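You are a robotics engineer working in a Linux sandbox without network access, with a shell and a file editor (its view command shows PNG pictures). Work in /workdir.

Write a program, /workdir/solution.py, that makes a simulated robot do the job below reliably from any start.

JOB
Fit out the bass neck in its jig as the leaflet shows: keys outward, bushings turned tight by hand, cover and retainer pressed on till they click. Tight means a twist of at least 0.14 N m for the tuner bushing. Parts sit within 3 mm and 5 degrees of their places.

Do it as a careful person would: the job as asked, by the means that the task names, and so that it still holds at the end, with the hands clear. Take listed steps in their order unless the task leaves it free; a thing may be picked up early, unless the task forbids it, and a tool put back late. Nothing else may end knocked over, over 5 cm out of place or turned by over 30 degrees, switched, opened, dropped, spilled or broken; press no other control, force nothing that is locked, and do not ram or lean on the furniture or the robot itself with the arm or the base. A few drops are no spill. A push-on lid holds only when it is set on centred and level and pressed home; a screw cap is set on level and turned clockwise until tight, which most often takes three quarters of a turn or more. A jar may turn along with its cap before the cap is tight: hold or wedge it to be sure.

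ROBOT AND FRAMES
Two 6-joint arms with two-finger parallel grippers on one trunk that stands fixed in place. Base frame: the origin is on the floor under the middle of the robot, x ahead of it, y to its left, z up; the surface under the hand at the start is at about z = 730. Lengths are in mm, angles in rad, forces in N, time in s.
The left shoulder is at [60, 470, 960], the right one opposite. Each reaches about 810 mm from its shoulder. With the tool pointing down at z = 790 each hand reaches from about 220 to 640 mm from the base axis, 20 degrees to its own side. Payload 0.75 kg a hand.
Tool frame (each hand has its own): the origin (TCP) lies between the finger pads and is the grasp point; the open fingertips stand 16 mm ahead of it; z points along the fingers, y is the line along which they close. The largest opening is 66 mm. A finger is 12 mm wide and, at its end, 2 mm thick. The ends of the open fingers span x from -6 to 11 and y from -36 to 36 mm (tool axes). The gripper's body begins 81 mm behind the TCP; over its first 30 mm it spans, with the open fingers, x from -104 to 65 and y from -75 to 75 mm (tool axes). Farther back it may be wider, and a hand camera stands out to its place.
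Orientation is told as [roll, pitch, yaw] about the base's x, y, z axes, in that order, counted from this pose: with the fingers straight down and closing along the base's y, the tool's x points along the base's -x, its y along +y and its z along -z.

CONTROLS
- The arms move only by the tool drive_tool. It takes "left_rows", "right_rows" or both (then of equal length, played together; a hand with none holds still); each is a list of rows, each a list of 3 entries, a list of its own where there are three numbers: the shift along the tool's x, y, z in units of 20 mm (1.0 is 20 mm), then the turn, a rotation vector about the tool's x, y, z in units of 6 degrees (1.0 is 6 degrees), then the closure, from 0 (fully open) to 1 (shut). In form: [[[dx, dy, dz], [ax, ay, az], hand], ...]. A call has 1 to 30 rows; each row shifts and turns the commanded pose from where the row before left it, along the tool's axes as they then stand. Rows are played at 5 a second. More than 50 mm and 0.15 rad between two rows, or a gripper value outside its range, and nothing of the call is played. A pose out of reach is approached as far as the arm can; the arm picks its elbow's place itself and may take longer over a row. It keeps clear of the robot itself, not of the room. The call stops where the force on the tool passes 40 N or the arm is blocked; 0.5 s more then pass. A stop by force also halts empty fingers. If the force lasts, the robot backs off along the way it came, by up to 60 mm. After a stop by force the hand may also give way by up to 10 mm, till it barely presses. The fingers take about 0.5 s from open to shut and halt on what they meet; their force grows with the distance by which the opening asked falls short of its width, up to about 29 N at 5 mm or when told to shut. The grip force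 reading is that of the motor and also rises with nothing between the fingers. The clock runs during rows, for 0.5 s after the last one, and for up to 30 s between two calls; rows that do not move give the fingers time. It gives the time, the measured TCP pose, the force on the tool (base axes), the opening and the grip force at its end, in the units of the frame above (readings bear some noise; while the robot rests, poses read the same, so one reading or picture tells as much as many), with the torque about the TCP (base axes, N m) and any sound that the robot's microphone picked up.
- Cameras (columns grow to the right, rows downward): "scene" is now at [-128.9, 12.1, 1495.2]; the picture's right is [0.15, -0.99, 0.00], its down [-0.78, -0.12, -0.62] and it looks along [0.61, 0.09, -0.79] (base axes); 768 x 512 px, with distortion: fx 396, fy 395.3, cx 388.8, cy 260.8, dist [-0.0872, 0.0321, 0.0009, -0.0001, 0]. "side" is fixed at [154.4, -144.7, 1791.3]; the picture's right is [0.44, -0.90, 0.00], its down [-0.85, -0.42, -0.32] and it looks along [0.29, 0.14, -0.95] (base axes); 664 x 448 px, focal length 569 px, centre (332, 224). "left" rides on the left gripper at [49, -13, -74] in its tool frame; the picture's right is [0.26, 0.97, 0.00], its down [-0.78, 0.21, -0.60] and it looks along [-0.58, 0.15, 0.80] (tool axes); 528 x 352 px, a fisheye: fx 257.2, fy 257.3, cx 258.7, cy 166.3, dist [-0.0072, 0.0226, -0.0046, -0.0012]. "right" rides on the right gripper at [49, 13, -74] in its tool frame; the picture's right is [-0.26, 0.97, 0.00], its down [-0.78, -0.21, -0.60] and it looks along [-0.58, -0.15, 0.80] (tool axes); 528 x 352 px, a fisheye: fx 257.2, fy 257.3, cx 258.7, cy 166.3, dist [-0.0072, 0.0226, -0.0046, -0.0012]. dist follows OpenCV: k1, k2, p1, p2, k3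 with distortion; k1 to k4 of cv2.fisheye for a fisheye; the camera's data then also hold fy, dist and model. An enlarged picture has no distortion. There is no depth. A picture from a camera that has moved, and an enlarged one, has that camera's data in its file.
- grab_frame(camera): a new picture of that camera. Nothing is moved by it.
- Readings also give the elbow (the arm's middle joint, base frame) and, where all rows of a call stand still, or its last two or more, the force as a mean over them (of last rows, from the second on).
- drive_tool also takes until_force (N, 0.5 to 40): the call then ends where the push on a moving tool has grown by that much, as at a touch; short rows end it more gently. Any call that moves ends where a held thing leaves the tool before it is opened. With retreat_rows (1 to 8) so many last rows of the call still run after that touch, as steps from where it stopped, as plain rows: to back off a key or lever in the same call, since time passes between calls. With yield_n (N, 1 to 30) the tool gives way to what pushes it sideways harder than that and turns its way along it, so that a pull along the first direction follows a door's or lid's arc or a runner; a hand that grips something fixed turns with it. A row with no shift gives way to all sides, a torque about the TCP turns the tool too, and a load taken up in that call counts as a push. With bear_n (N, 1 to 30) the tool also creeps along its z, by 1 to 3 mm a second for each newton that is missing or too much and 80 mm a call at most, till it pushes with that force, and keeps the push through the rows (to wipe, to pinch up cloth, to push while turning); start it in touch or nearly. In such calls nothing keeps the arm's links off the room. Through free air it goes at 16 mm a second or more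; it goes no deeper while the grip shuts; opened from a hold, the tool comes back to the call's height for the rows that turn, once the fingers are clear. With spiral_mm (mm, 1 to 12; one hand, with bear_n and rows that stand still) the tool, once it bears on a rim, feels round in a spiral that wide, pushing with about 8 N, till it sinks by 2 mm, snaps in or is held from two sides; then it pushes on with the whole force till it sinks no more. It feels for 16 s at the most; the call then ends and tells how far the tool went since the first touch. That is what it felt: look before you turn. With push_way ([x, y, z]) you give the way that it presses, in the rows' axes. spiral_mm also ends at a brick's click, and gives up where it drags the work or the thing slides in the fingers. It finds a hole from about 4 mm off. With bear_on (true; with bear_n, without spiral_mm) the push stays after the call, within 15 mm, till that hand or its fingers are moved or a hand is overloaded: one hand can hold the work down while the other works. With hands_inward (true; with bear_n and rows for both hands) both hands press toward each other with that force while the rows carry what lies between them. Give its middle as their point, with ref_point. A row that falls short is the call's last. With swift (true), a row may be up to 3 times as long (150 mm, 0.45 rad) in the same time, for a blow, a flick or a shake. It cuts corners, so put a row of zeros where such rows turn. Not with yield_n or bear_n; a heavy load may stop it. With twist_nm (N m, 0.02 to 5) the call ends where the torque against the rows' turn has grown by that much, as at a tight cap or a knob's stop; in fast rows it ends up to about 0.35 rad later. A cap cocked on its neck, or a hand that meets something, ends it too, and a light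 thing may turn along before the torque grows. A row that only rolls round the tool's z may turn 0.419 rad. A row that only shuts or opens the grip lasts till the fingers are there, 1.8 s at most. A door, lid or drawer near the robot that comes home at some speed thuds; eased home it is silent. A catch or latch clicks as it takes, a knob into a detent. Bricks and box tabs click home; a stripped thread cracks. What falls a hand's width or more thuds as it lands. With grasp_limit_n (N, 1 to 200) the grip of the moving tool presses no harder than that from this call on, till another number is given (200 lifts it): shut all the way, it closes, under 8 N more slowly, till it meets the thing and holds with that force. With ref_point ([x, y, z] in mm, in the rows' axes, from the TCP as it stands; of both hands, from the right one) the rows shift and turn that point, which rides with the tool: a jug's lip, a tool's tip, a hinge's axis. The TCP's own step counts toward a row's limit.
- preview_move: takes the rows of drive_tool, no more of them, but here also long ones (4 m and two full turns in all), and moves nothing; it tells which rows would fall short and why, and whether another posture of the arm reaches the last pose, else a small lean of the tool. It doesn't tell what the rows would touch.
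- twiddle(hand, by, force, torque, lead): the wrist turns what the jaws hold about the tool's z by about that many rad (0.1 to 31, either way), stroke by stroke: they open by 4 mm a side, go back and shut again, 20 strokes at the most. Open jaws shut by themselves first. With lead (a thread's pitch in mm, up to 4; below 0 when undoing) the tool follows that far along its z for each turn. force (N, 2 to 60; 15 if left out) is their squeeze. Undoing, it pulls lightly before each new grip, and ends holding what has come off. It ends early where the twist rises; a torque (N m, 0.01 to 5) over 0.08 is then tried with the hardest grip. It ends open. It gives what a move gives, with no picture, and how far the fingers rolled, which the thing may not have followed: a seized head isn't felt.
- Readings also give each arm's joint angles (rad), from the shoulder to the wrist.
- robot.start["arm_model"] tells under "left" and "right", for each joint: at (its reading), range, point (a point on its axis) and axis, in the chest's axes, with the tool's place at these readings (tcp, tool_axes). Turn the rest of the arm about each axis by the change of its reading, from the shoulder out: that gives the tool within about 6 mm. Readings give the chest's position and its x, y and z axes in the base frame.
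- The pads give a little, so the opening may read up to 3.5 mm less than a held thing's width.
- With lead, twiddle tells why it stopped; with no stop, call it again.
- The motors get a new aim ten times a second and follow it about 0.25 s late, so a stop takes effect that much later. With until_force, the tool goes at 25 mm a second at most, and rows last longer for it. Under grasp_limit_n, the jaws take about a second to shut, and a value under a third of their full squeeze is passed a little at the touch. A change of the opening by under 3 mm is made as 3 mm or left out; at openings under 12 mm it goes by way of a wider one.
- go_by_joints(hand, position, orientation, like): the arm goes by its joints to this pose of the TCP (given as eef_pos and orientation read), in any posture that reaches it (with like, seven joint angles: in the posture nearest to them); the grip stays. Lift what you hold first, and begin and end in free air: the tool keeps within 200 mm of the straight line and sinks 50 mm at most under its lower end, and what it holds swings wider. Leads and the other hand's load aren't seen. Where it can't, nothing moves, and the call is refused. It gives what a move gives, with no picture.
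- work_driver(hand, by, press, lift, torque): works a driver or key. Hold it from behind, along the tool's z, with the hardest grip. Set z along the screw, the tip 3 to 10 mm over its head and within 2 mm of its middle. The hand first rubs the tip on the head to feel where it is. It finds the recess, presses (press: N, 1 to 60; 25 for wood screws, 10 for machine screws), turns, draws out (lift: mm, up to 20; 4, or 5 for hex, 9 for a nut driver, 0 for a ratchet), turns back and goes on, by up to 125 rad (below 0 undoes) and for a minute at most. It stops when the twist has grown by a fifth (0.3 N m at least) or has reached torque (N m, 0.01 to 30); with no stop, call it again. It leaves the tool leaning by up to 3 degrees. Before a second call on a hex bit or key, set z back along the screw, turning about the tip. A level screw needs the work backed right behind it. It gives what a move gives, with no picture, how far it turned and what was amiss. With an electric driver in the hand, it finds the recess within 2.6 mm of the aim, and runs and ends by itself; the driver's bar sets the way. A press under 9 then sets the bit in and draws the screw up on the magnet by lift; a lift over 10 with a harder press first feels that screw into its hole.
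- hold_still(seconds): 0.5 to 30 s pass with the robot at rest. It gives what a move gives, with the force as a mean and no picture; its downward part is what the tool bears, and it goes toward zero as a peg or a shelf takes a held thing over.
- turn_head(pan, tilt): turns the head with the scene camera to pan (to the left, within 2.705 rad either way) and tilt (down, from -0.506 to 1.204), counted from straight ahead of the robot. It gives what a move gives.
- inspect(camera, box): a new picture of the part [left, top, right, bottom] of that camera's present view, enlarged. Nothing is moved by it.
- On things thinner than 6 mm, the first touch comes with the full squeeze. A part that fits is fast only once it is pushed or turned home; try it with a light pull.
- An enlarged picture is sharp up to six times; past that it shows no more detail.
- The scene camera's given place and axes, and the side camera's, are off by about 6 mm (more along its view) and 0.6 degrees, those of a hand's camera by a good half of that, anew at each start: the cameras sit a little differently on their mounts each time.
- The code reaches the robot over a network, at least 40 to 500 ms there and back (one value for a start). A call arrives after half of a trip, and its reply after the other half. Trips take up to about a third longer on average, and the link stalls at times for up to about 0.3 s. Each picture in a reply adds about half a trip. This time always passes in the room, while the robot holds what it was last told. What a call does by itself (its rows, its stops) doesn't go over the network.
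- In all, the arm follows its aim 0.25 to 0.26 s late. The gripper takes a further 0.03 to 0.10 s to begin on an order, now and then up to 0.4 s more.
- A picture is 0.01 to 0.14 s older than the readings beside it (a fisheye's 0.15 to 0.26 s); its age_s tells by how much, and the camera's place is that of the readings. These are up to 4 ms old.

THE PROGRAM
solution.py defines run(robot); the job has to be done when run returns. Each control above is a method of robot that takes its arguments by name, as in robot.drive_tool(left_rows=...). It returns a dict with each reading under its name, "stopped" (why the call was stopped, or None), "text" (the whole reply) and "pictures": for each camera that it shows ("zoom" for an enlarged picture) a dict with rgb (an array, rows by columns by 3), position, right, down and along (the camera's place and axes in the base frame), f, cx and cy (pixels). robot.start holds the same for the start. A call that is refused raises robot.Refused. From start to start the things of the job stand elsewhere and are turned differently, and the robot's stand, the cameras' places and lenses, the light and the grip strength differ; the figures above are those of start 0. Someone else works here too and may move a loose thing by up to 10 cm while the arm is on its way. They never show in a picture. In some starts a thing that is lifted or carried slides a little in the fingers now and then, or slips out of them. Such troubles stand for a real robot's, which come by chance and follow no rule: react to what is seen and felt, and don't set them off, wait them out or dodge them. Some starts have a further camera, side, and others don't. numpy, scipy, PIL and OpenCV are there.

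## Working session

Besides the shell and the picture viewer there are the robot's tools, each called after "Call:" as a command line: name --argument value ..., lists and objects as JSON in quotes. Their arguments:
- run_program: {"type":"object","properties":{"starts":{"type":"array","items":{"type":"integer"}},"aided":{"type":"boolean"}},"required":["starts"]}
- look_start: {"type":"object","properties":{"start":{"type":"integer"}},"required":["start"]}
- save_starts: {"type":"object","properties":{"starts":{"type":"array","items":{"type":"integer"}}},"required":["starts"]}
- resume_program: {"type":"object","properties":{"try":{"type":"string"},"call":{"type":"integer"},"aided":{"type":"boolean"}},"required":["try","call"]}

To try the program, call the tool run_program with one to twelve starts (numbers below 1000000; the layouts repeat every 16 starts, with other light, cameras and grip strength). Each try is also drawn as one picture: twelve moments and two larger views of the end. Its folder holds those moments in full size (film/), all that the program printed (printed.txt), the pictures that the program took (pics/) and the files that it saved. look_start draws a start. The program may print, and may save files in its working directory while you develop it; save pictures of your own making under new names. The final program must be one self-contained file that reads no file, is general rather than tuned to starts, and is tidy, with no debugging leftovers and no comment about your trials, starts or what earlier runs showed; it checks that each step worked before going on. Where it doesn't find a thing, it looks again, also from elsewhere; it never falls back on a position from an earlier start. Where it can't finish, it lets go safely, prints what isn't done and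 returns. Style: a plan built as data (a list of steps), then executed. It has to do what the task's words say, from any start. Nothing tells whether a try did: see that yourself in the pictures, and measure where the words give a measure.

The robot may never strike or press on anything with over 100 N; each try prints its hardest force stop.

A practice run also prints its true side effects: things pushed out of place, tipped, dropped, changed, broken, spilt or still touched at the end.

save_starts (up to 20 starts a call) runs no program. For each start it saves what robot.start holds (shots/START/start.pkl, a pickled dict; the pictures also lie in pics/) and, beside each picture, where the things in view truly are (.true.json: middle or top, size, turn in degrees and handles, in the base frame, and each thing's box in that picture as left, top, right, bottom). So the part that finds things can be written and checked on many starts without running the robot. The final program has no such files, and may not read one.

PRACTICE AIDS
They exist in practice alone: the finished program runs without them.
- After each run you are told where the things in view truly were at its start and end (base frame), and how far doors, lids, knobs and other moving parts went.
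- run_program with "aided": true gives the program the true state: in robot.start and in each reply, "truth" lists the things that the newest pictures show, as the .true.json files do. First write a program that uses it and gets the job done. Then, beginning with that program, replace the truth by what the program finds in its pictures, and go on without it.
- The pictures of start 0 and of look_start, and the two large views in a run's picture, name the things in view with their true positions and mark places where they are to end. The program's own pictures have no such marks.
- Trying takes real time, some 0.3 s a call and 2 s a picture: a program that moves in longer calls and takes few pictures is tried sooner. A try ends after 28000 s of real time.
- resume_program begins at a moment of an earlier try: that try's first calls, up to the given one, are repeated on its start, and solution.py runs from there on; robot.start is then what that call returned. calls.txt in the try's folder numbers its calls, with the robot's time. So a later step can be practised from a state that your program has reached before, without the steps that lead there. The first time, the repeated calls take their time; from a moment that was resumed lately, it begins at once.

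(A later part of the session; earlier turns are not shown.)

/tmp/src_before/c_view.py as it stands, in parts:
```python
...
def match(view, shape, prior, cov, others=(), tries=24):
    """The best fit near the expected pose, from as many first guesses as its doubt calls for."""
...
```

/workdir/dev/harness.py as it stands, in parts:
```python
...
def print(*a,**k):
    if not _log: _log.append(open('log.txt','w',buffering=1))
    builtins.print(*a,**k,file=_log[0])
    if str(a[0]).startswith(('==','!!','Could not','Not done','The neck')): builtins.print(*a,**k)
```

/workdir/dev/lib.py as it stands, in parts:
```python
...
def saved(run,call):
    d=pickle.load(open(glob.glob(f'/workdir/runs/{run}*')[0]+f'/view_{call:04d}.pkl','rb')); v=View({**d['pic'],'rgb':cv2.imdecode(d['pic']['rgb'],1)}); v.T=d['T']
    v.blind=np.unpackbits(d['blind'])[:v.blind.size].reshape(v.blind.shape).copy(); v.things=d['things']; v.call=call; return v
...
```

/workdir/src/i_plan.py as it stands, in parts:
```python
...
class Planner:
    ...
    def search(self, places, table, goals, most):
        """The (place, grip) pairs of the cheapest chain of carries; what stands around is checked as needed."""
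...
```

```bash
cd /workdir; cat > dev/lg <<'E'
#!/usr/bin/env python
# lg RUN a b [regex to drop]: log lines between two calls
import sys,re,glob
a,b=int(sys.argv[2]),int(sys.argv[3]); drop=sys.argv[4] if len(sys.argv)>4 else '^$'; n=0
for l in open(glob.glob('/workdir/runs/'+sys.argv[1]+'*')[0]+'/log.txt'):
    m=re.match(r'\s*\[(\d+)\]',l) or re.search(r'call (\d+)',l)
    if m: n=int(m[1])
    if a<=n<=b and not re.search(drop,l) and 'checkpoint' not in l: print(re.sub(r'\s+',' ',l).replace('[ ','[').replace(' ]',']').replace('array','').strip()[:170])
E
chmod +x dev/lg; dev/lg 045_start1/ 826 997 'settle|kit:[0-9./]* neck:[0-9./]*$' 2>/dev/null || dev/lg "045_start1" 826 997
```

```text
[826] push [-0.1 0.31 0.64] F [-1.1 1. 0.] w 17.9 Mz -0.16 STOP
[827] push [-0.05 0.28 0.57] F [0.7 -0.9 0.6] w 17.9 Mz 0.20
[828] push [0.03 0.29 0.56] F [2.5 1.2 4.8] w 18.2 Mz 0.29
[829] push [0.52 0.5 0.35] F [-1.4 -0.3 2.4] w 18.2 Mz 0.31
[830] grip 34 -> 34.3 0.1
[831] move [-0.71 -0.34 -1.18] F [-1. -0.2 -1.1]
[832] look r kit:0.90/532 neck:0.82/745 tuner:0.72/616 bushing:0.65/531 d[0.01 -0.41 -5.01 | -0.1 0.0 33.5]
#### step 18 set the nut in its slot call 832 t 2110.2
[835] look r kit:0.96/1071
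[835] examine nut [8. -411. -0.] -> [('nut', ([7.8, -411.3, 0.2]), 'up', ([0.01, 0. , 1.]), -2)] ['nut:0.83/513'] calls 3 cpu 0.9
[835] t=2114.7 plan nut right final=True from [8. -411. 0.] to [146. -123. 48.] tilt -5 -5 w=5 d=1.5 cpu 0.0
[837] look r kit:0.99/610 nut:0.80/727
[839] settle 2x [-0.4 0.71 0.15]
[840] look r kit:0.99/675 nut:0.80/808
[842] grip 0 -> 3.9 33.3
[843] move [0.45 -0.24 0.14] F [-0.2 -0.4 -0.5]
[844] look r kit:0.99/594 nut:0.67/405
[846] look r kit:0.81/283 neck:0.77/761 nut:0.58/379
[848] settle 2x [-0.32 0.39 -1.]
[849] look r kit:0.83/259 neck:0.79/763 nut:0.68/392
[850] move [1.05 0.06 -0.01] F [3.7 1.4 0.3]
[851] push [0.33 -0.35 0.31] F [0.7 -0.1 4.2] w 3.9 Mz 0.01
[852] push [0.33 -0.24 0.9] F [-3.3 -1.7 1.6] w 3.9 Mz 0.04
[853] grip 13 -> 12.7 0.0
[854] move [-0.26 0.1 -1.02] F [2.9 2. -0.4]
[855] look r kit:0.82/292 neck:0.75/816 nut:0.77/616
#### step 19 press the cover on call 855 t 2150.4
[857] look r kit:0.98/416
[859] look r kit:0.83/692
[859] examine cover [-46. -462. 0.] -> [('cover', ([-46.7, -461.3, 0.6]), 'up', ([0., 0., 1.]), -84)] ['cover:0.78/377'] calls 4 cpu 5.8
[859] t=2160.5 plan cover right final=True from [-47. -461. 1.] to [146. -162. 36.] tilt -15 -15 w=18.3 d=2.2 cpu 0.0
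[861] look r kit:0.97/205 cover:0.79/517
[863] settle 2x [-0.53 0.27 -0.27]
[864] look r kit:0.97/187 cover:0.71/590
[866] grip 0 -> 16.4 33.0
[867] move [0.84 0.27 1.29] F [0.2 0.2 -1.8]
[868] look r kit:0.98/198 cover:0.69/415 d[0.73 0.04 -0.23 | 0.1 -3.1 1.1]
[870] look r kit:0.88/197 neck:0.88/682 cover:0.80/388
[872] settle 2x [-0.48 0.51 -0.21]
[873] look r kit:0.86/181 neck:0.87/593 cover:0.82/397
[874] move [0.01 -0.07 0.71] F [-3.7 -4.4 0.1]
[875] push [-0.18 -0.79 -1.17] F [1.3 0.5 0.3] w 16.4 Mz 0.01
[876] push [-0.08 -0.79 0.82] F [2.4 0.6 -0.2] w 16.4 Mz -0.03
[877] grip 25 -> 25.5 0.0
[878] move [-0.79 -0.69 0.36] F [3.2 4.2 -0.9]
[879] look r kit:0.89/190 neck:0.77/808 cover:0.83/480 d[-0.10 -0.32 2.47 | 1.3 -0.6 0.0]
[881] look r kit:0.91/259 neck:0.90/662
[885] settle 4x [-0.31 -0.31 -0.03]
[886] move [0.56 1. -0.43] F [3.7 2.2 2.]
[887] push [0.34 0.91 0.36] F [4.51 3.21 5.29] w 0.0 Mz 0.03
[888] push [0.05 0.2 -0.12] F [2.94 1.79 10.42] w 0.0 Mz 0.01
[889] heard: snap
[889] push [-0.05 -0.19 -0.91] F [7.01 5.85 13.33] w 0.0 Mz 0.03
[891] move [-0.46 -0.19 0.68] F [-1.9 -0.8 -1.]
[892] look r kit:0.92/275 neck:0.89/683 cover:0.82/412 d[-0.06 -0.16 0.87 | 0.7 -0.1 0.8]
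#### step 20 press the retainer on call 892 t 2224.1
[894] look r kit:0.96/813
[894] examine retainer [16. -468. 0.] -> [('retainer', ([15.6, -468.6, -0.1]), 'up', ([0. , -0.01, 1.]), -4)] ['retainer:0.70/289'] calls 2 cpu 0.7
[894] t=2229.6 plan retainer right final=True from [16. -469. -0.] to [133. -200. 34.] tilt -5 -5 w=16 d=3.0 cpu 0.0
[896] look r kit:0.96/278 retainer:0.64/397
[899] settle 3x [-0.45 0.07 -0.14]
[900] look r kit:0.94/297 retainer:0.68/449
[902] grip 0 -> 14.3 32.9
[903] move [1.01 -0.42 0.75] F [3.1 -0.3 -1.]
[904] look r kit:0.97/140 retainer:0.66/328
[906] look r kit:0.95/485 neck:0.88/757 retainer:0.69/309
[908] settle 2x [-0.1 -0.6 -0.94]
[909] look r kit:0.93/498 neck:0.90/704 retainer:0.73/316
[910] move [0.58 -0.31 1.43] F [-1.7 -0.6 -0.2]
[911] push [0.97 0.13 3.02] F [3.5 1.8 6.6] w 14.3 Mz -0.00
[912] push [1.18 0.22 2.92] F [0.4 0. 9.2] w 14.3 Mz 0.06
[913] push [0.88 0.52 3.01] F [-0.8 -1.2 3.3] w 14.3 Mz -0.03
[914] push [1. 0.6 2.92] F [-2. -0.5 4.4] w 14.3 Mz 0.01
[915] move [0.68 -0.5 -0.14] F [-0.5 -1.4 -2.3]
[916] look r kit:0.94/481 neck:0.89/779 retainer:0.67/314
[919] settle 3x [-0.56 -0.8 -0.96]
[920] look r kit:0.92/495 neck:0.89/684 retainer:0.73/312
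[921] move [-0.04 0.72 0.94] F [-1.4 -1.9 -0.2]
[922] push [0.64 1.04 3.12] F [-2.3 -1.9 3.] w 14.3 Mz 0.00
[923] push [0.57 1.34 3.04] F [-1.6 0.5 5.1] w 14.3 Mz 0.01
[924] push [0.54 1.25 3.12] F [1.3 0.6 4.6] w 14.3 Mz 0.07
[925] push [-0.33 -0.3 -0.33] F [-5.1 -3.7 -0.3] w 14.3 Mz -0.01
[926] heard: snap
[926] push [0.05 -0.07 0.88] F [4.1 1.9 7.] w 14.3 Mz -0.00
[927] grip 23 -> 23.4 0.1
[928] move [-0.22 -0.2 1.17] F [-1.4 -0.1 -1.8]
[929] look r kit:0.93/475 neck:0.91/708 retainer:0.82/382
[931] look r kit:0.94/471 neck:0.88/726
[932] settle 1x [-0.13 -0.44 0.47]
[933] move [-0.15 0.07 0.78] F [-0.4 -1.4 2.7]
[934] push [-0.07 0.09 1.57] F [3.1 1.79 11.1] w 0.0 Mz 0.03
[935] push [-0.17 0.1 1.56] F [-1.58 -0.77 10.57] w 0.0 Mz -0.02
[936] push [-0.17 -0.01 1.47] F [-0.72 0.22 15.8] w 0.0 Mz 0.03
[937] push [-0.07 -0.01 1.27] F [1.53 1.59 20.87] w 0.0 Mz 0.02
[938] push [0.24 -0.11 1.57] F [4.45 3.47 25.38] w 0.0 Mz 0.00
[939] push [0.24 -0.11 1.47] F [6.21 4.35 33.53] w 0.0 Mz 0.03
[941] move [0.52 0.07 0.36] F [-1.2 -0.9 -1.1]
Could not press the retainer on: the retainer does not click.
!! at call 941
[942] grip 12 -> 12.0 0.1
[943] t=2321.2 plan retainer right final=True from [133. -200. 33.] to [133. -200. 34.] tilt 0 0 w=16 d=3.0 cpu 0.1
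[945] look r kit:0.94/480 neck:0.90/732 retainer:0.78/397
[947] settle 2x [0.7 -0.6 0.09]
[948] look r kit:0.92/489 neck:0.87/763 retainer:0.86/450
[950] grip 0 -> 14.3 33.5
[951] heard: pop
[951] move [0.17 -0.13 0.41] F [1.2 0.1 -1.7]
[952] look r kit:0.92/347 neck:0.85/801 retainer:0.72/327
[954] look r kit:0.94/485 neck:0.87/767 retainer:0.72/311
[955] settle 1x [0.45 0.08 -0.41]
[956] look r kit:0.93/492 neck:0.86/746 retainer:0.77/314
[957] move [1.46 1.19 1.34] F [3.9 2.9 -0.8]
[958] push [0.46 0.5 3.05] F [2.1 0.9 4.9] w 14.3 Mz -0.02
[959] push [0.14 0.21 2.94] F [-1.2 -1.2 5.6] w 14.3 Mz 0.02
[960] push [-0.17 1.4 3.21] F [3. 1.5 7.3] w 14.3 Mz 0.05
[961] push [-0.54 1.19 3.13] F [-1. -1.6 6.6] w 14.3 Mz 0.03
[962] move [-0.93 0.59 1.02] F [1.2 0.7 -1.9]
[963] look r kit:0.93/485 neck:0.86/797 retainer:0.69/317
[966] settle 3x [0.55 0.01 0.94]
[967] look r kit:0.93/492 neck:0.87/742 retainer:0.74/310
[968] move [0.48 0.35 0.87] F [-0.2 -0.2 1.6]
[969] push [0.68 0.46 3.06] F [0.8 -0.2 7.2] w 14.3 Mz 0.00
[970] push [0.63 0.39 3.13] F [-1.5 -1.5 3.9] w 14.3 Mz 0.03
[971] push [0.66 0.48 3.04] F [2.4 2.4 8.1] w 14.3 Mz 0.02
[972] push [0.63 0.39 3.12] F [-3.2 -1.1 4.9] w 14.3 Mz 0.03
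[973] move [-0.1 0.48 -0.34] F [-1. -0.2 -2.7]
[974] look r kit:0.93/482 neck:0.85/791 retainer:0.71/310
[975] settle 1x [0.07 0.48 -0.41]
[976] look r kit:0.94/494 neck:0.86/745 retainer:0.74/315
[977] move [1.55 1.44 0.98] F [4.1 1.9 3.3]
[978] push [0.52 0.34 3.17] F [-3.5 -2.6 2.6] w 14.3 Mz 0.05
[979] push [-0.65 -0.48 -2.17] F [2.9 2.3 -0.8] w 14.3 Mz -0.03
[980] push [-0.09 0.04 1.9] F [1.3 0.6 5.1] w 14.3 Mz 0.01
[981] grip 23 -> 23.4 0.1
[982] move [-2.02 -0.76 0.36] F [-1.9 -0.8 -1.3]
[983] look r kit:0.94/474 neck:0.89/693 retainer:0.80/385 d[0.05 0.03 1.10 | 0.1 0.3 0.0]
[985] look r kit:0.94/477 neck:0.89/719
[989] settle 4x [-0.95 0.01 -0.79]
[990] move [0.03 0.73 1.5] F [-3.7 -3.1 -0.6]
[991] push [0.34 0.83 2.02] F [0.41 0.53 6.83] w 0.0 Mz -0.03
[992] heard: snap
[992] push [0.22 0.64 0.71] F [0.09 0.43 12.9] w 0.0 Mz -0.05
[994] move [-0.19 -0.3 0.89] F [0. -1.7 -0.9]
[995] look r kit:0.95/478 neck:0.88/713 retainer:0.73/369
== done 18:855 19:892 20:995 t 2424.1
```

```bash
cd /workdir && sed -i 's#glob.glob(./workdir/runs/.+sys.argv\[1\]+.\*.)\[0\]#sorted(glob.glob("/workdir/runs/"+sys.argv[1]+"*"))[0]#' dev/lg dev/ov && sed -i "s#glob.glob(f'/workdir/runs/{run}\*')\[0\]#sorted(glob.glob(f'/workdir/runs/{run}*'))[0]#g" dev/lib.py; echo S4; dev/lg 045_start4 359 372; dev/lg 045_start4 400 410 ; echo S10; dev/lg 045_start10 434 445;  dev/lg 045_start10 480 493; echo S15; dev/lg 045_start15 256 267; echo S1;  dev/lg 045_start1 462 473
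```

```text
S4
[359] move [0.93 1.06 1.62] F [6.6 7. -1.8]
[360] look r kit:0.94/195 neck:0.37/702! washer:0.65/501
[362] settle 2x [-0.17 0.4 -0.33]
[364] move [1.3 1.88 2.91] F [5.7 7.6 -1.5]
[365] look r kit:0.97/150 neck:0.35/739! washer:0.62/479
[366] settle 1x [-0.06 0.35 0.28]
[368] grip 0 -> 20.0 28.1
[369] move [1.47 0.35 -0.66] F [7.3 8.3 -2.2]
[370] look r kit:0.77/433 washer:0.16/285!
Could not put washer 1 on its post: the washer is not in the fingers as it should be.
!! at call 370
[371] grip 13 -> 13.0 0.2
[400] t=808.4 survey cpu 70 neck [146.48 0.01 26.93 | -0.0 0.0 -0.1]
tuner
washer 117*@(69,61,12) 112*@(68,117,12) 105*@(69,228,12) 99*@(69,172,12) 46*@(102,-187,13)t43 39@(104,-249,6)t47 35@(106,-254,16)t48 34@(101,-290,9)t49 27@(105,87,-4)t47 
bushing 175*@(131,-455,-0) 172*@(108,-357,-0) 170*@(195,-408,-0) 157*@(152,-392,-0) 92*@(239,-392,1) 81@(-5,-425,-0)t74 30@(100,-237,-2)t50 19@(102,-186,-2)t50 17@(99,-27
nut 171*@(-33,-480,1)
cover
retainer 34@(70,-485,-0)
[402] look l kit:0.81/274 neck:0.94/392
[402] examine washer [69. 61. 12.] -> [('washer', ([70.6, 62.6, 11.9]), 'up', ([0., 0., 1.]), 0)] ['washer:0.80/401'] calls 2 cpu 0.8
[402] t=849.7 plan washer left final=False from [71. 63. 12.] to [0. -100. 0.] tilt 15 15 w=21.5 d=3.5 cpu 0.5
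[404] look l kit:0.98/163 washer:0.75/600
[405] settle 1x [0.02 0.12 -0.88]
[406] look l kit:0.98/142 washer:0.75/631
[408] grip 0 -> 1.1 28.3
Could not put washer 1 on its post: the fingers did not close on the washer.
!! at call 408
[409] grip 13 -> 13.2 0.1
S10
[437] look l kit:0.86/621 neck:0.94/763
[437] examine washer [72. 230. 8.] -> [('washer', ([70.6, 230.5, 11.7]), 'up', ([-0.01, -0. , 1.]), -1)] ['washer:0.82/399'] calls 4 cpu 0.8
[437] t=998.3 plan washer left final=True from [71. 231. 12.] to [123. -238. 42.] tilt 40 40 w=21.5 d=3.5 cpu 0.2
[439] look l kit:0.81/629 neck:0.63/372 washer:0.81/544 d[-0.62 -4.86 -0.10 | -0.0 -0.0 5.8]
[441] settle 2x [-0.39 0.07 -0.33]
[442] look l kit:0.83/798 neck:0.40/316! washer:0.78/468 d[0.57 0.76 -1.01 | 0.0 -0.0 0.3]
[444] grip 0 -> 0.0 20.3
Could not put washer 3 on its post: the fingers did not close on the washer.
!! at call 444
[445] grip 12 -> 12.0 0.0
[480] look l kit:0.74/247 washer:0.51/368 d[0.49 0.51 -0.58 | 1.5 -0.5 0.2]
[483] settle 3x [-0.18 0.9 -1.]
[484] look l kit:0.75/266 washer:0.48/409
[486] move [-1.41 1.1 0.88] F [-3.5 1.9 -1.6]
[487] look l kit:0.76/250 washer:0.48/404
[490] settle 3x [-1.35 -0.46 0.37]
[492] grip 0 -> 16.0 29.3
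Could not put washer 3 on its post: the fingers did not close on the washer.
!! at call 492
[493] grip 28 -> 28.0 0.1
S15
[256] move [-0.42 0.26 -3.05] F [-1.6 3.4 -2.3]
[257] look l kit:0.87/418 neck:0.93/881 tuner:0.71/484 washer:0.78/541 d[0.66 -0.57 0.39 | 0.0 0.1 0.1]
#### step 10 put washer 3 on its post call 257 t 555.8
[259] look l kit:0.86/466 neck:0.98/423
[259] examine washer [72. 118. 8.] -> [('washer', ([70.8, 118.7, 11.5]), 'up', ([-0.01, 0. , 1.]), 3)] ['washer:0.83/432'] calls 2 cpu 0.8
[259] t=560.9 plan washer left final=True from [71. 119. 12.] to [169. -252. 42.] tilt 30 30 w=21.5 d=3.5 cpu 0.3
[261] look l kit:0.77/356 neck:0.87/405 washer:0.80/653 d[-0.43 -2.86 -0.05 | -0.0 0.0 3.7]
[262] settle 1x [-0.11 0.22 -0.1]
[263] look l kit:0.76/369 washer:0.79/632
[265] grip 0 -> 19.7 32.7
Could not put washer 3 on its post: stopped in row 3 (left hand): the force on the tool passed its limit at 40 N (the readings are from after the stop); the commanded pos
!! at call 266
[267] grip 14 -> 14.3 0.1
S1
[462] move [0.08 0.58 0.42] F [0.9 -4.2 -1.4]
[463] look l washer:0.78/537
[463] t=1019.3 plan washer right final=True from [0. 19. 0.] to [123. -238. 42.] tilt 0 0 w=21.5 d=0.8 cpu 0.1
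[467] look r washer:0.79/587
[469] settle 2x [0.07 -0. -0.37]
[470] look r washer:0.83/663
[471] push [-0.07 -0.13 2.24] F [-0.7 -2.2 -0.3] w 41.3 Mz -0.01
[472] grip 0 -> 0.0 17.4
Could not put washer 5 on its post: the fingers did not close on the washer.
!! at call 472
[473] grip 12 -> 12.0 0.0
```

```bash
cd /workdir && echo S15; dev/lg 045_start15 364 400 'settle'; echo S1; dev/lg 045_start1 622 640; dev/ov 045_start15 380,387,394,436 4 400
```

```text
S15
[364] look r kit:0.89/534 bushing:0.73/811
[366] grip 0 -> 18.1 33.7
[367] move [0.83 -0.02 0.46] F [3.2 2.8 -1.2]
[368] look r kit:0.92/324 bushing:0.68/639
[370] look r kit:1.00/244 neck:0.81/520 tuner:0.70/200 d[0.37 -0.70 -0.22 | -0.0 -0.2 0.0] bushing:0.77/615
[374] look r kit:0.96/256 neck:0.78/489 tuner:0.87/166 bushing:0.66/623
[375] move [-0.07 0.63 1.17] F [3.2 2.2 2.3]
[376] push [-1.26 -2.02 -4.66] F [-1.9 -2.7 -1.8] w 18.1 Mz 0.02
[377] move [0.29 -1.22 0.04] F [5.9 4.9 6.1]
[378] grip 27 -> 27.1 0.2
[379] move [-0.96 -0.34 -0.97] F [4.8 4.1 0.4]
[380] look r kit:0.96/270 neck:0.75/615 tuner:0.84/413 bushing:0.75/638 d[0.22 -0.61 6.14 | 0.2 0.4 -0.1]
[382] push [-2.8 -0.99 0.48] F [0.1 0.1 6.2] w 34.0 Mz 0.01
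[383] grip 0 -> 20.8 33.2
[385] grip 34 -> 33.8 0.0
[386] move [-1.59 -0.85 -1.18] F [2.5 3.5 0.2]
[387] look r kit:0.99/385 neck:0.73/851 tuner:0.76/360 bushing:0.75/686 d[0.55 -0.85 3.68 | -0.2 -0.1 1.4]
[389] push [-2.79 -1.23 0.82] F [-5.5 -6. 0.4] w 33.8 Mz -0.05
[390] grip 0 -> 20.8 32.7
[392] grip 34 -> 33.8 0.0
[393] move [-3.13 -1.23 -3.05] F [1.2 1.5 -1.9]
[394] look r kit:0.97/437 neck:0.75/863 tuner:0.72/358 bushing:0.75/685 d[0.53 -0.83 3.69 | -0.3 -0.2 0.4]
[396] push [-2.74 -0.47 0.47] F [-1. -1.1 5.5] w 33.6 Mz -0.08
[397] grip 0 -> 20.6 32.5
[399] grip 34 -> 33.6 0.1
[400] move [-3. -0.68 -1.97] F [0. -0.2 -0.7]
S1
[622] move [0.02 0.27 0.32] F [-2.3 -2. -1.2]
[623] look r neck:0.87/1069 tuner:0.84/357 bushing:0.71/611 d[0.29 0.07 4.88 | -0.1 0.4 0.2]
[625] push [-0.52 0.35 0.44] F [1.5 -0.1 -0.2] w 34.1 Mz -0.01
[626] grip 0 -> 20.3 32.8
[628] grip 34 -> 33.5 0.0
[629] move [0.43 0.22 0.36] F [-1.2 -0.6 -2.]
[630] look r neck:0.90/1020 tuner:0.85/400 bushing:0.78/678 d[0.20 0.46 4.62 | -0.2 0.2 0.4]
[632] push [0.65 0.93 0.57] F [1.9 0.9 -0.1] w 33.5 Mz 0.02
Could not turn bushing 2 tight: stopped in row 1 (right hand): the force on the tool passed its limit at 40 N (the readings are from after the stop); the commanded pose i
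!! at call 633
[634] grip 29 -> 29.6 0.0
[636] look r neck:0.88/1070 tuner:0.82/351 bushing:0.72/620 d[0.17 0.51 4.19 | -0.1 0.3 -0.7]
[639] push [-0.79 -1.2 -0.02] F [-1. -1.1 3.4] w 33.3 Mz 0.05
[640] grip 0 -> 20.3 33.0
[380, 387, 394, 436]
```

```bash
cd /workdir; ls; wc -l src/*.py
```

```text
dev
pics
runs
shots
solution.py
src
start0
   121 src/a_geom.py
   142 src/b_shape.py
   170 src/c_view.py
    72 src/d_kin.py
   143 src/e_parts.py
    52 src/f_belief.py
   204 src/g_arm.py
   254 src/h_cell.py
   190 src/i_plan.py
   310 src/j_survey.py
   180 src/k_hands.py
    87 src/l_spanner.py
   183 src/m_job.py
    32 src/n_run.py
  2140 total
```

```bash
cd /workdir; cat src/a_geom.py src/b_shape.py src/c_view.py
```

```text
import contextlib
import functools
import itertools
import re

import cv2
import numpy as np
from scipy.spatial.transform import Rotation

# ------------------------------------------------------------------ geometry

DEG = np.pi / 180
X, Y, Z = np.eye(3)


def rot(vector):
    return cv2.Rodrigues(np.array(vector, float))[0]


def rotvec(R):
    return Rotation.from_matrix(R).as_rotvec()


def rx(a):
    c, s = np.cos(a), np.sin(a)
    return np.array([[1, 0, 0], [0, c, -s], [0, s, c]])


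def ry(a):
    c, s = np.cos(a), np.sin(a)
    return np.array([[c, 0, s], [0, 1, 0], [-s, 0, c]])


def rz(a):
    c, s = np.cos(a), np.sin(a)
    return np.array([[c, -s, 0], [s, c, 0], [0, 0, 1]])


def pose(R=None, p=(0, 0, 0)):
    T = np.eye(4)
    if R is not None:
        T[:3, :3] = R
    T[:3, 3] = p
    return T


def at(x, y, z, yaw=0.0):
    return pose(rz(yaw), (x, y, z))


def inv(T):
    return pose(T[:3, :3].T, -T[:3, :3].T @ T[:3, 3])


def apply(T, points):
    return np.asarray(points, float) @ T[:3, :3].T + T[:3, 3]


def nudged(T, twist):
    """T shifted by twist[:3] and turned about its own origin by twist[3:], in outer axes."""
    return pose(rot(twist[3:]) @ T[:3, :3], T[:3, 3] + twist[:3])


def shifted(T, shift):
    return pose(T[:3, :3], T[:3, 3] + shift)


def gap(A, B):
    """The twist for which nudged(A, twist) is B."""
    return np.r_[B[:3, 3] - A[:3, 3], rotvec(B[:3, :3] @ A[:3, :3].T)]


def unit(v):
    return v / (np.linalg.norm(v, axis=-1, keepdims=True) + 1e-12)


def length(v):
    return float(np.linalg.norm(v))


def wrap(a, period=2 * np.pi):
    return (a + period / 2) % period - period / 2


def yaw_of(T):
    return np.arctan2(T[1, 0] - T[0, 1], T[0, 0] + T[1, 1])


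def angle_between(a, b):
    return float(np.arccos(np.clip(unit(a) @ unit(b), -1, 1)))


def skew(v):
    return np.array([[0, -v[2], v[1]], [v[2], 0, -v[0]], [-v[1], v[0], 0]])


def spread(xy, z, tilt, yaw):
    """Covariance of a pose from its standard deviations (mm, degrees)."""
    return np.diag(np.array([xy, xy, z, tilt * DEG, tilt * DEG, yaw * DEG]) ** 2)


def carry(source, target):
    """The matrix that tells a twist about the point source as one about the point target."""
    A = np.eye(6)
    A[:3, 3:] = -skew(np.asarray(target) - source)
    return A


def about(point, T, deviations):
    """The covariance of a pose T whose deviations (mm, degrees) are told about another point."""
    A = carry(point, T[:3, 3])
    return A @ np.diag(np.array(deviations) * (1, 1, 1, DEG, DEG, DEG)) ** 2 @ A.T


def both(R):
    """The matrix that turns both halves of a twist."""
    return np.kron(np.eye(2), R)


def between(A, B, share):
    return nudged(A, share * gap(A, B))
# -------------------------------------------------------------------- shapes


def circle(radius, x=0.0, y=0.0, n=24):
    a = (np.arange(n) + 0.5) * 2 * np.pi / n
    return np.c_[x + radius * np.cos(a), y + radius * np.sin(a)]


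def rounded(corners, radius):
    """An anticlockwise convex outline with its corners rounded off."""
    corners, out = np.asarray(corners, float), []
    for before, here, after in zip(np.roll(corners, 1, 0), corners, np.roll(corners, -1, 0)):
        u, v = unit(here - before), unit(after - here)
        turn = np.arctan2(u[0] * v[1] - u[1] * v[0], u @ v)
        centre = here + unit(v - u) * radius / np.cos(turn / 2)
        a = np.arctan2(-u[0], u[1]) + np.linspace(0, turn, 5)
        out.extend(centre + radius * np.c_[np.cos(a), np.sin(a)])
    return np.array(out)


def rectangle(x0, x1, y0, y1, radius=0.0):
    corners = np.array([[x0, y0], [x1, y0], [x1, y1], [x0, y1]], float)
    return rounded(corners, radius) if radius else corners


def ring(outline, z):
    return np.c_[outline, np.broadcast_to(z, len(outline))]


class Shape:
    """A rigid thing as convex solids, with points along the edges that a camera can see."""

    def __init__(self, step):
        self.step = step
        self.solids = []
        self.rows = []

    def line(self, a, b, face, other_face, smooth=False, weight=1.0, bright=0):
        """An edge between two faces; seen from face, it is brighter on its left (1) or right (-1)."""
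        a, b = np.asarray(a, float), np.asarray(b, float)
        size = length(b - a)
        n = max(1, int(round(size / self.step)))
        for k in range(n):
            self.rows.append(np.r_[a + (b - a) * (k + 0.5) / n, (b - a) / size, face, other_face,
                                   smooth, weight * size / n, bright])
        return self

    def mark(self, outline, z, weight=1.0, bright=0, face=Z):
        """The rim of a hole or an inlay in a level face."""
        points = ring(outline, z)
        for a, b in zip(points, np.roll(points, -1, 0)):
            self.line(a, b, face, face, weight=weight, bright=bright * face[2])
        return self

    def loft(self, lower, upper, weights=(1.0, 1.0, 1.0), bright=0):
        """A solid between two rings; weights tell how well its foot, sides and top rim show."""
        after, above = np.roll(lower, -1, 0), np.roll(upper, -1, 0)
        sides = unit(np.cross(above - lower, upper - after))
        top = unit(np.cross(upper, above).sum(0))
        foot = -unit(np.cross(lower, after).sum(0))
        normals = np.vstack([sides, foot, top])
        corners = np.vstack([lower, upper])
        self.solids.append((normals, (corners @ normals.T).max(0), corners))
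        for k, side in enumerate(sides):
            if weights[0]:
                self.line(lower[k], after[k], foot, side, weight=weights[0])
            if weights[1]:
                self.line(lower[k], upper[k], sides[k - 1], side, sides[k - 1] @ side > 0.8, weights[1])
            if weights[2]:
                self.line(upper[k], above[k], top, side, weight=weights[2], bright=bright)
        return self

    def prism(self, outline, z0, z1, weights=(1.0, 1.0, 1.0), bright=0):
        return self.loft(ring(outline, z0), ring(outline, z1), weights, bright)

    def distance(self, points):
        """About how far each point is outside the shape."""
        return np.min([(points @ normals.T - offsets).max(1) for normals, offsets, _ in self.solids], 0)

    def clearance(self, points, cap):
        """The same, but no more than cap, which is quicker."""
        near = ((self.boxes[:, 0] < points.max(0) + cap) & (self.boxes[:, 1] > points.min(0) - cap)).all(1)
        least = np.full(len(points), float(cap))
        for k in np.flatnonzero(near):
            least = np.minimum(least, (self.solids[k][0] @ points.T - self.solids[k][1][:, None]).max(0))
        return least

    def inside(self, points, margin=0.0):
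        return self.distance(points) < margin

    def done(self):
        """Pack the edge points, leaving out seams between solids that join flush."""
        rows = np.array(self.rows).reshape(-1, 15)
        P, A, B = rows[:, 0:3], rows[:, 6:9], rows[:, 9:12]
        seam = self.inside(P, -0.1)
        for one, two in ((A, B), (B, A)):
            beyond = P + 0.3 * unit(two - one * (one * two).sum(1, keepdims=True))
            flush = self.inside(beyond - 0.15 * one) & ~self.inside(beyond + 0.15 * one)
            seam |= flush & ((one * two).sum(1) < 0.8)
        self.rows = rows[~seam]
        self.corners = np.vstack([solid[2] for solid in self.solids] + [P])
        self.boxes = np.array([(c.min(0), c.max(0)) for _, _, c in self.solids])
        self.middle = (self.corners.min(0) + self.corners.max(0)) / 2
        self.radius = np.linalg.norm(self.corners - self.middle, axis=1).max()
        self.balls = [(c.mean(0), np.linalg.norm(c - c.mean(0), axis=1).max()) for _, _, c in self.solids]
        return self

    def hides(self, points, eye, margin=-0.15):
        """Which points lie behind this shape as seen from eye (all in its own frame)."""
        hidden = np.zeros(len(points), bool)
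        rays = eye - points
        squares = (rays * rays).sum(1)
        for (normals, offsets, _), (centre, radius) in zip(self.solids, self.balls):
            along = np.clip(((centre - points) * rays).sum(1) / squares, 0, 1)
            miss = points + along[:, None] * rays - centre
            near = np.flatnonzero(~hidden & ((miss * miss).sum(1) < (radius + margin + 1) ** 2))
            if len(near):
                room = offsets + margin - points[near] @ normals.T
                rate = rays[near] @ normals.T + 1e-9
                enter = np.where(rate < 0, room / rate, 0).max(1)
                leave = np.where(rate > 0, room / rate, 1).min(1)
                hidden[near] = np.maximum(enter, 0) < np.minimum(leave, 1)
        return hidden

    def showing(self, eye):
        """The edge points that face eye and that the shape itself does not hide."""
        rows = self.rows
        rays = eye - rows[:, 0:3]
        one, two = (rays * rows[:, 6:9]).sum(1) > 0, (rays * rows[:, 9:12]).sum(1) > 0
        rows = rows[np.where(rows[:, 12] > 0, one != two, one | two)]
        return rows[~self.hides(rows[:, 0:3], eye)]


def joined(members):
    """Shapes at given poses as one."""
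    whole = Shape(members[0][0].step)
    for shape, T in members:
        R, rows = T[:3, :3], shape.rows
        whole.solids += [(normals @ R.T, offsets + normals @ R.T @ T[:3, 3], apply(T, corners))
                         for normals, offsets, corners in shape.solids]
        whole.rows += list(np.c_[apply(T, rows[:, :3]), rows[:, 3:12] @ np.kron(np.eye(3), R.T), rows[:, 12:]])
    return whole.done()
# ------------------------------------------------------------------ pictures


class View:
    """A picture with its camera; T is the camera's pose (right, down, along)."""

    def __init__(self, picture):
        u, _, v = np.linalg.svd(np.array([picture["right"], picture["down"], picture["along"]]).T)
        self.T = pose(u @ v, picture["position"])
        self.f = np.array([picture["f"], picture.get("fy", picture["f"])])
        self.c = np.array([picture["cx"], picture["cy"]]) - 0.5
        self.model = picture.get("model")
        self.k = picture.get("dist")
        self.rgb = np.asarray(picture["rgb"])
        self.size = np.array(self.rgb.shape[1::-1])
        self.image = cv2.GaussianBlur(self.rgb.astype(np.float32), (0, 0), 0.7)
        self.blind = np.zeros(self.rgb.shape[:2], np.uint8)
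        self.gate = np.ones(self.rgb.shape[:2], np.float32)

    @property
    def eye(self):
        return self.T[:3, 3]

    def pixels(self, local):
        k = self.k
        if self.model == "fisheye":
            r = np.hypot(local[..., 0], local[..., 1]) + 1e-9
            t = np.minimum(np.arctan2(r, local[..., 2]), 1.5)
            s = t * t
            scale = t * (1 + s * (k[0] + s * (k[1] + s * (k[2] + s * k[3])))) / r
            return local[..., :2] * scale[..., None] * self.f + self.c
        u = local[..., :2] / np.maximum(local[..., 2:], 1e-3)
        if self.model == "radial":
            x, y = u[..., 0], u[..., 1]
            s = x * x + y * y
            scale = 1 + s * (k[0] + s * (k[1] + s * k[4]))
            u = np.stack([x * scale + 2 * k[2] * x * y + k[3] * (s + 2 * x * x),
                          y * scale + k[2] * (s + 2 * y * y) + 2 * k[3] * x * y], -1)
        return u * self.f + self.c

    def project(self, points):
        return self.pixels((np.asarray(points, float) - self.eye) @ self.T[:3, :3])

    def within(self, uv, border=3):
        """Which pixels lie in the picture and outside its blind parts."""
        ok = ((uv > border) & (uv < self.size - 1 - border)).all(-1)
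        whole = np.where(ok[..., None], uv + 0.5, 0).astype(int)
        return ok & (self.blind[whole[..., 1], whole[..., 0]] == 0)

    def sample(self, uv, image=None):
        uv = np.asarray(uv, np.float32)
        flat = uv.reshape(-1, uv.shape[-2] if uv.ndim > 2 else 1, 2)
        image = self.image if image is None else image
        parts = [cv2.remap(image, flat[k:k + 30000], None, cv2.INTER_LINEAR, borderMode=cv2.BORDER_REPLICATE)
                 for k in range(0, len(flat), 30000)]
        return np.concatenate(parts).reshape(uv.shape[:-1] + image.shape[2:])

    def blank(self, corners):
        """Make the picture blind where it shows the convex body with these corners."""
        local = apply(inv(self.T), corners)
        local[:, 2] = np.maximum(local[:, 2], 5)
        outline = cv2.convexHull(np.clip(self.pixels(local), -3000, 3000).astype(np.int32))
        cv2.fillConvexPoly(self.blind, outline, 1)
        cv2.polylines(self.blind, [outline], True, 1, 6)

    def edges(self, uv, normals, bright, reach, keep=4):
        """Offsets and strengths (0 to 1) of the best edges that cross each search line."""
        steps = np.arange(-reach - 2, reach + 3.0)
        line = uv[:, None] + steps[:, None] * normals[:, None]
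        aside = 1.2 * normals[:, None, ::-1] * (1, -1)
        one, two = self.sample(line + aside), self.sample(line - aside)
        colour = (one + two + self.sample(line)) / 3
        across = np.linalg.norm(colour[:, 2:] - colour[:, :-2], axis=2) / 2
        along = np.linalg.norm(one - two, axis=2)[:, 1:-1] / 2.4
        a, b, c = across[:, :-2], across[:, 1:-1], across[:, 2:]
        contrast = b / (2.0 + 0.04 * colour[:, 2:-2].mean(2))
        strength = contrast ** 2 / (1 + contrast ** 2) / (1 + (along[:, 1:-1] / (0.4 * b + 0.3)) ** 4)
        strength *= ((b >= a) & (b > c) & self.within(line[:, 2:-2], 1)) * self.sample(line[:, 2:-2], self.gate)
        strength *= (colour[:, 3:-1] - colour[:, 1:-3]).sum(2) * bright[:, None] >= 0
        offsets = steps[2:-2] + 0.5 * (a - c) / np.minimum(a - 2 * b + c, -1e-6)
        best = np.argsort(-strength, 1)[:, :keep]
        strength = np.take_along_axis(strength, best, 1)
        return np.where(strength > 0, np.take_along_axis(offsets, best, 1), 0), strength


class Trace:
    """The edge points of a shape at a pose that one view shows."""

    def __init__(self, view, shape, T, others=(), most=500):
        rows = shape.showing(apply(inv(T), view.eye))
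        rows = rows[view.within(view.project(apply(T, rows[:, :3])))]
        for other, place in others:
            back = inv(place)
            rows = rows[~other.hides(apply(back @ T, rows[:, :3]), apply(back, view.eye))]
        stride = len(rows) // most + 1
        rows = rows[::stride]
        self.view, self.points, self.bright = view, rows[:, :3], rows[:, 14]
        world = apply(T, self.points)
        self.uv = view.project(world)
        tangents = view.project(world + rows[:, 3:6] @ T[:3, :3].T * 0.1) - self.uv
        self.normals = unit(tangents)[:, ::-1] * (1, -1)
        self.span = np.linalg.norm(tangents, axis=1) * 10 * rows[:, 13] * stride
        slopes = np.stack([((view.project(world + 0.1 * e) - self.uv) * self.normals).sum(1) * 10
                           for e in np.eye(3)], 1)
        self.scale = np.linalg.norm(slopes, axis=1)
        self.jacobian = np.c_[slopes, np.cross(world - T[:3, 3], slopes)]
        self.offsets = self.strength = np.zeros((0, 1))

    def search(self, reach):
        if len(self.uv):
            self.offsets, self.strength = self.view.edges(self.uv, self.normals, self.bright, int(reach))
        return self

    def moved(self, T):
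        return ((self.view.project(apply(T, self.points)) - self.uv) * self.normals).sum(1)

    def pull(self, moved, blur):
        """For each point: how far its edge lies, and how sure that match is."""
        misses = self.offsets - moved[:, None]
        weights = self.strength * np.exp(-0.5 * (misses / blur[:, None]) ** 2)
        total = weights.sum(1)
        return (weights * misses).sum(1) / (total + 1e-9), total / (total + 0.15)

    def support(self):
        """Per point, how well an edge of the picture backs it up (0 to 1)."""
        self.search(3)
        slack = np.hypot(0.9, 0.25 * self.scale)
        return (self.strength * np.exp(-0.5 * (self.offsets / slack[:, None]) ** 2)).max(1)


class Fit:
    """A pose, what the edges alone tell about it, the share of them found and their length."""

    def __init__(self, T, information, score, span):
        self.T, self.information, self.score, self.span = T, information, score, span


def rate(view, shape, T, others=()):
    trace = Trace(view, shape, T, others)
    span = trace.span.sum()
    return (trace.support() @ trace.span / span if span else 0.0), span


def refine(view, shape, T, prior, cov, others=(), blurs=(4.0, 2.0, 1.0), noise=0.12):
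    """Draw a shape from the pose T onto the picture's edges; prior and cov tell what is expected."""
    firmness, information = np.linalg.inv(cov), np.zeros((6, 6))
    for blur in blurs:
        trace = Trace(view, shape, T, others).search(2.5 * blur + 2)
        for _ in range(4 if len(trace.uv) else 0):
            miss, sure = trace.pull(trace.moved(T), np.hypot(blur, 0.2 * trace.scale))
            weight = sure * trace.span / 12 / (0.15 * blur ** 2 + (noise * trace.scale) ** 2)
            information = trace.jacobian.T @ (trace.jacobian * weight[:, None])
            drive = firmness @ gap(T, prior) + trace.jacobian.T @ (weight * miss)
            T = nudged(T, 1.3 * np.linalg.solve(firmness + information, drive))
    return Fit(T, information, *rate(view, shape, T, others))


def match(view, shape, prior, cov, others=(), tries=24):
    """The best fit near the expected pose, from as many first guesses as its doubt calls for."""
    trace = Trace(view, shape, prior, others)
    if trace.span.sum() < 30:
        return Fit(prior, np.zeros((6, 6)), 0.0, 0.0)
    doubt = np.sqrt(np.average(((trace.jacobian @ cov) * trace.jacobian).sum(1), weights=trace.span))
    blurs = [b for b in (12.0, 8.0, 5.0, 3.0) if b < 1.5 * doubt][-4:] + [2.0, 1.0]
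    guesses = np.random.default_rng(0).multivariate_normal(np.zeros(6), cov, int(np.clip(doubt - 2, 0, tries)))
    fits = [refine(view, shape, nudged(prior, guess), prior, 3 * cov, others, blurs)
            for guess in [np.zeros(6), *guesses]]
    firmness = np.linalg.inv(cov)
    return max(fits, key=lambda fit: fit.score * min(1.0, 1.3 * fit.span / trace.span.sum())
               - 0.002 * gap(prior, fit.T) @ firmness @ gap(prior, fit.T))
```

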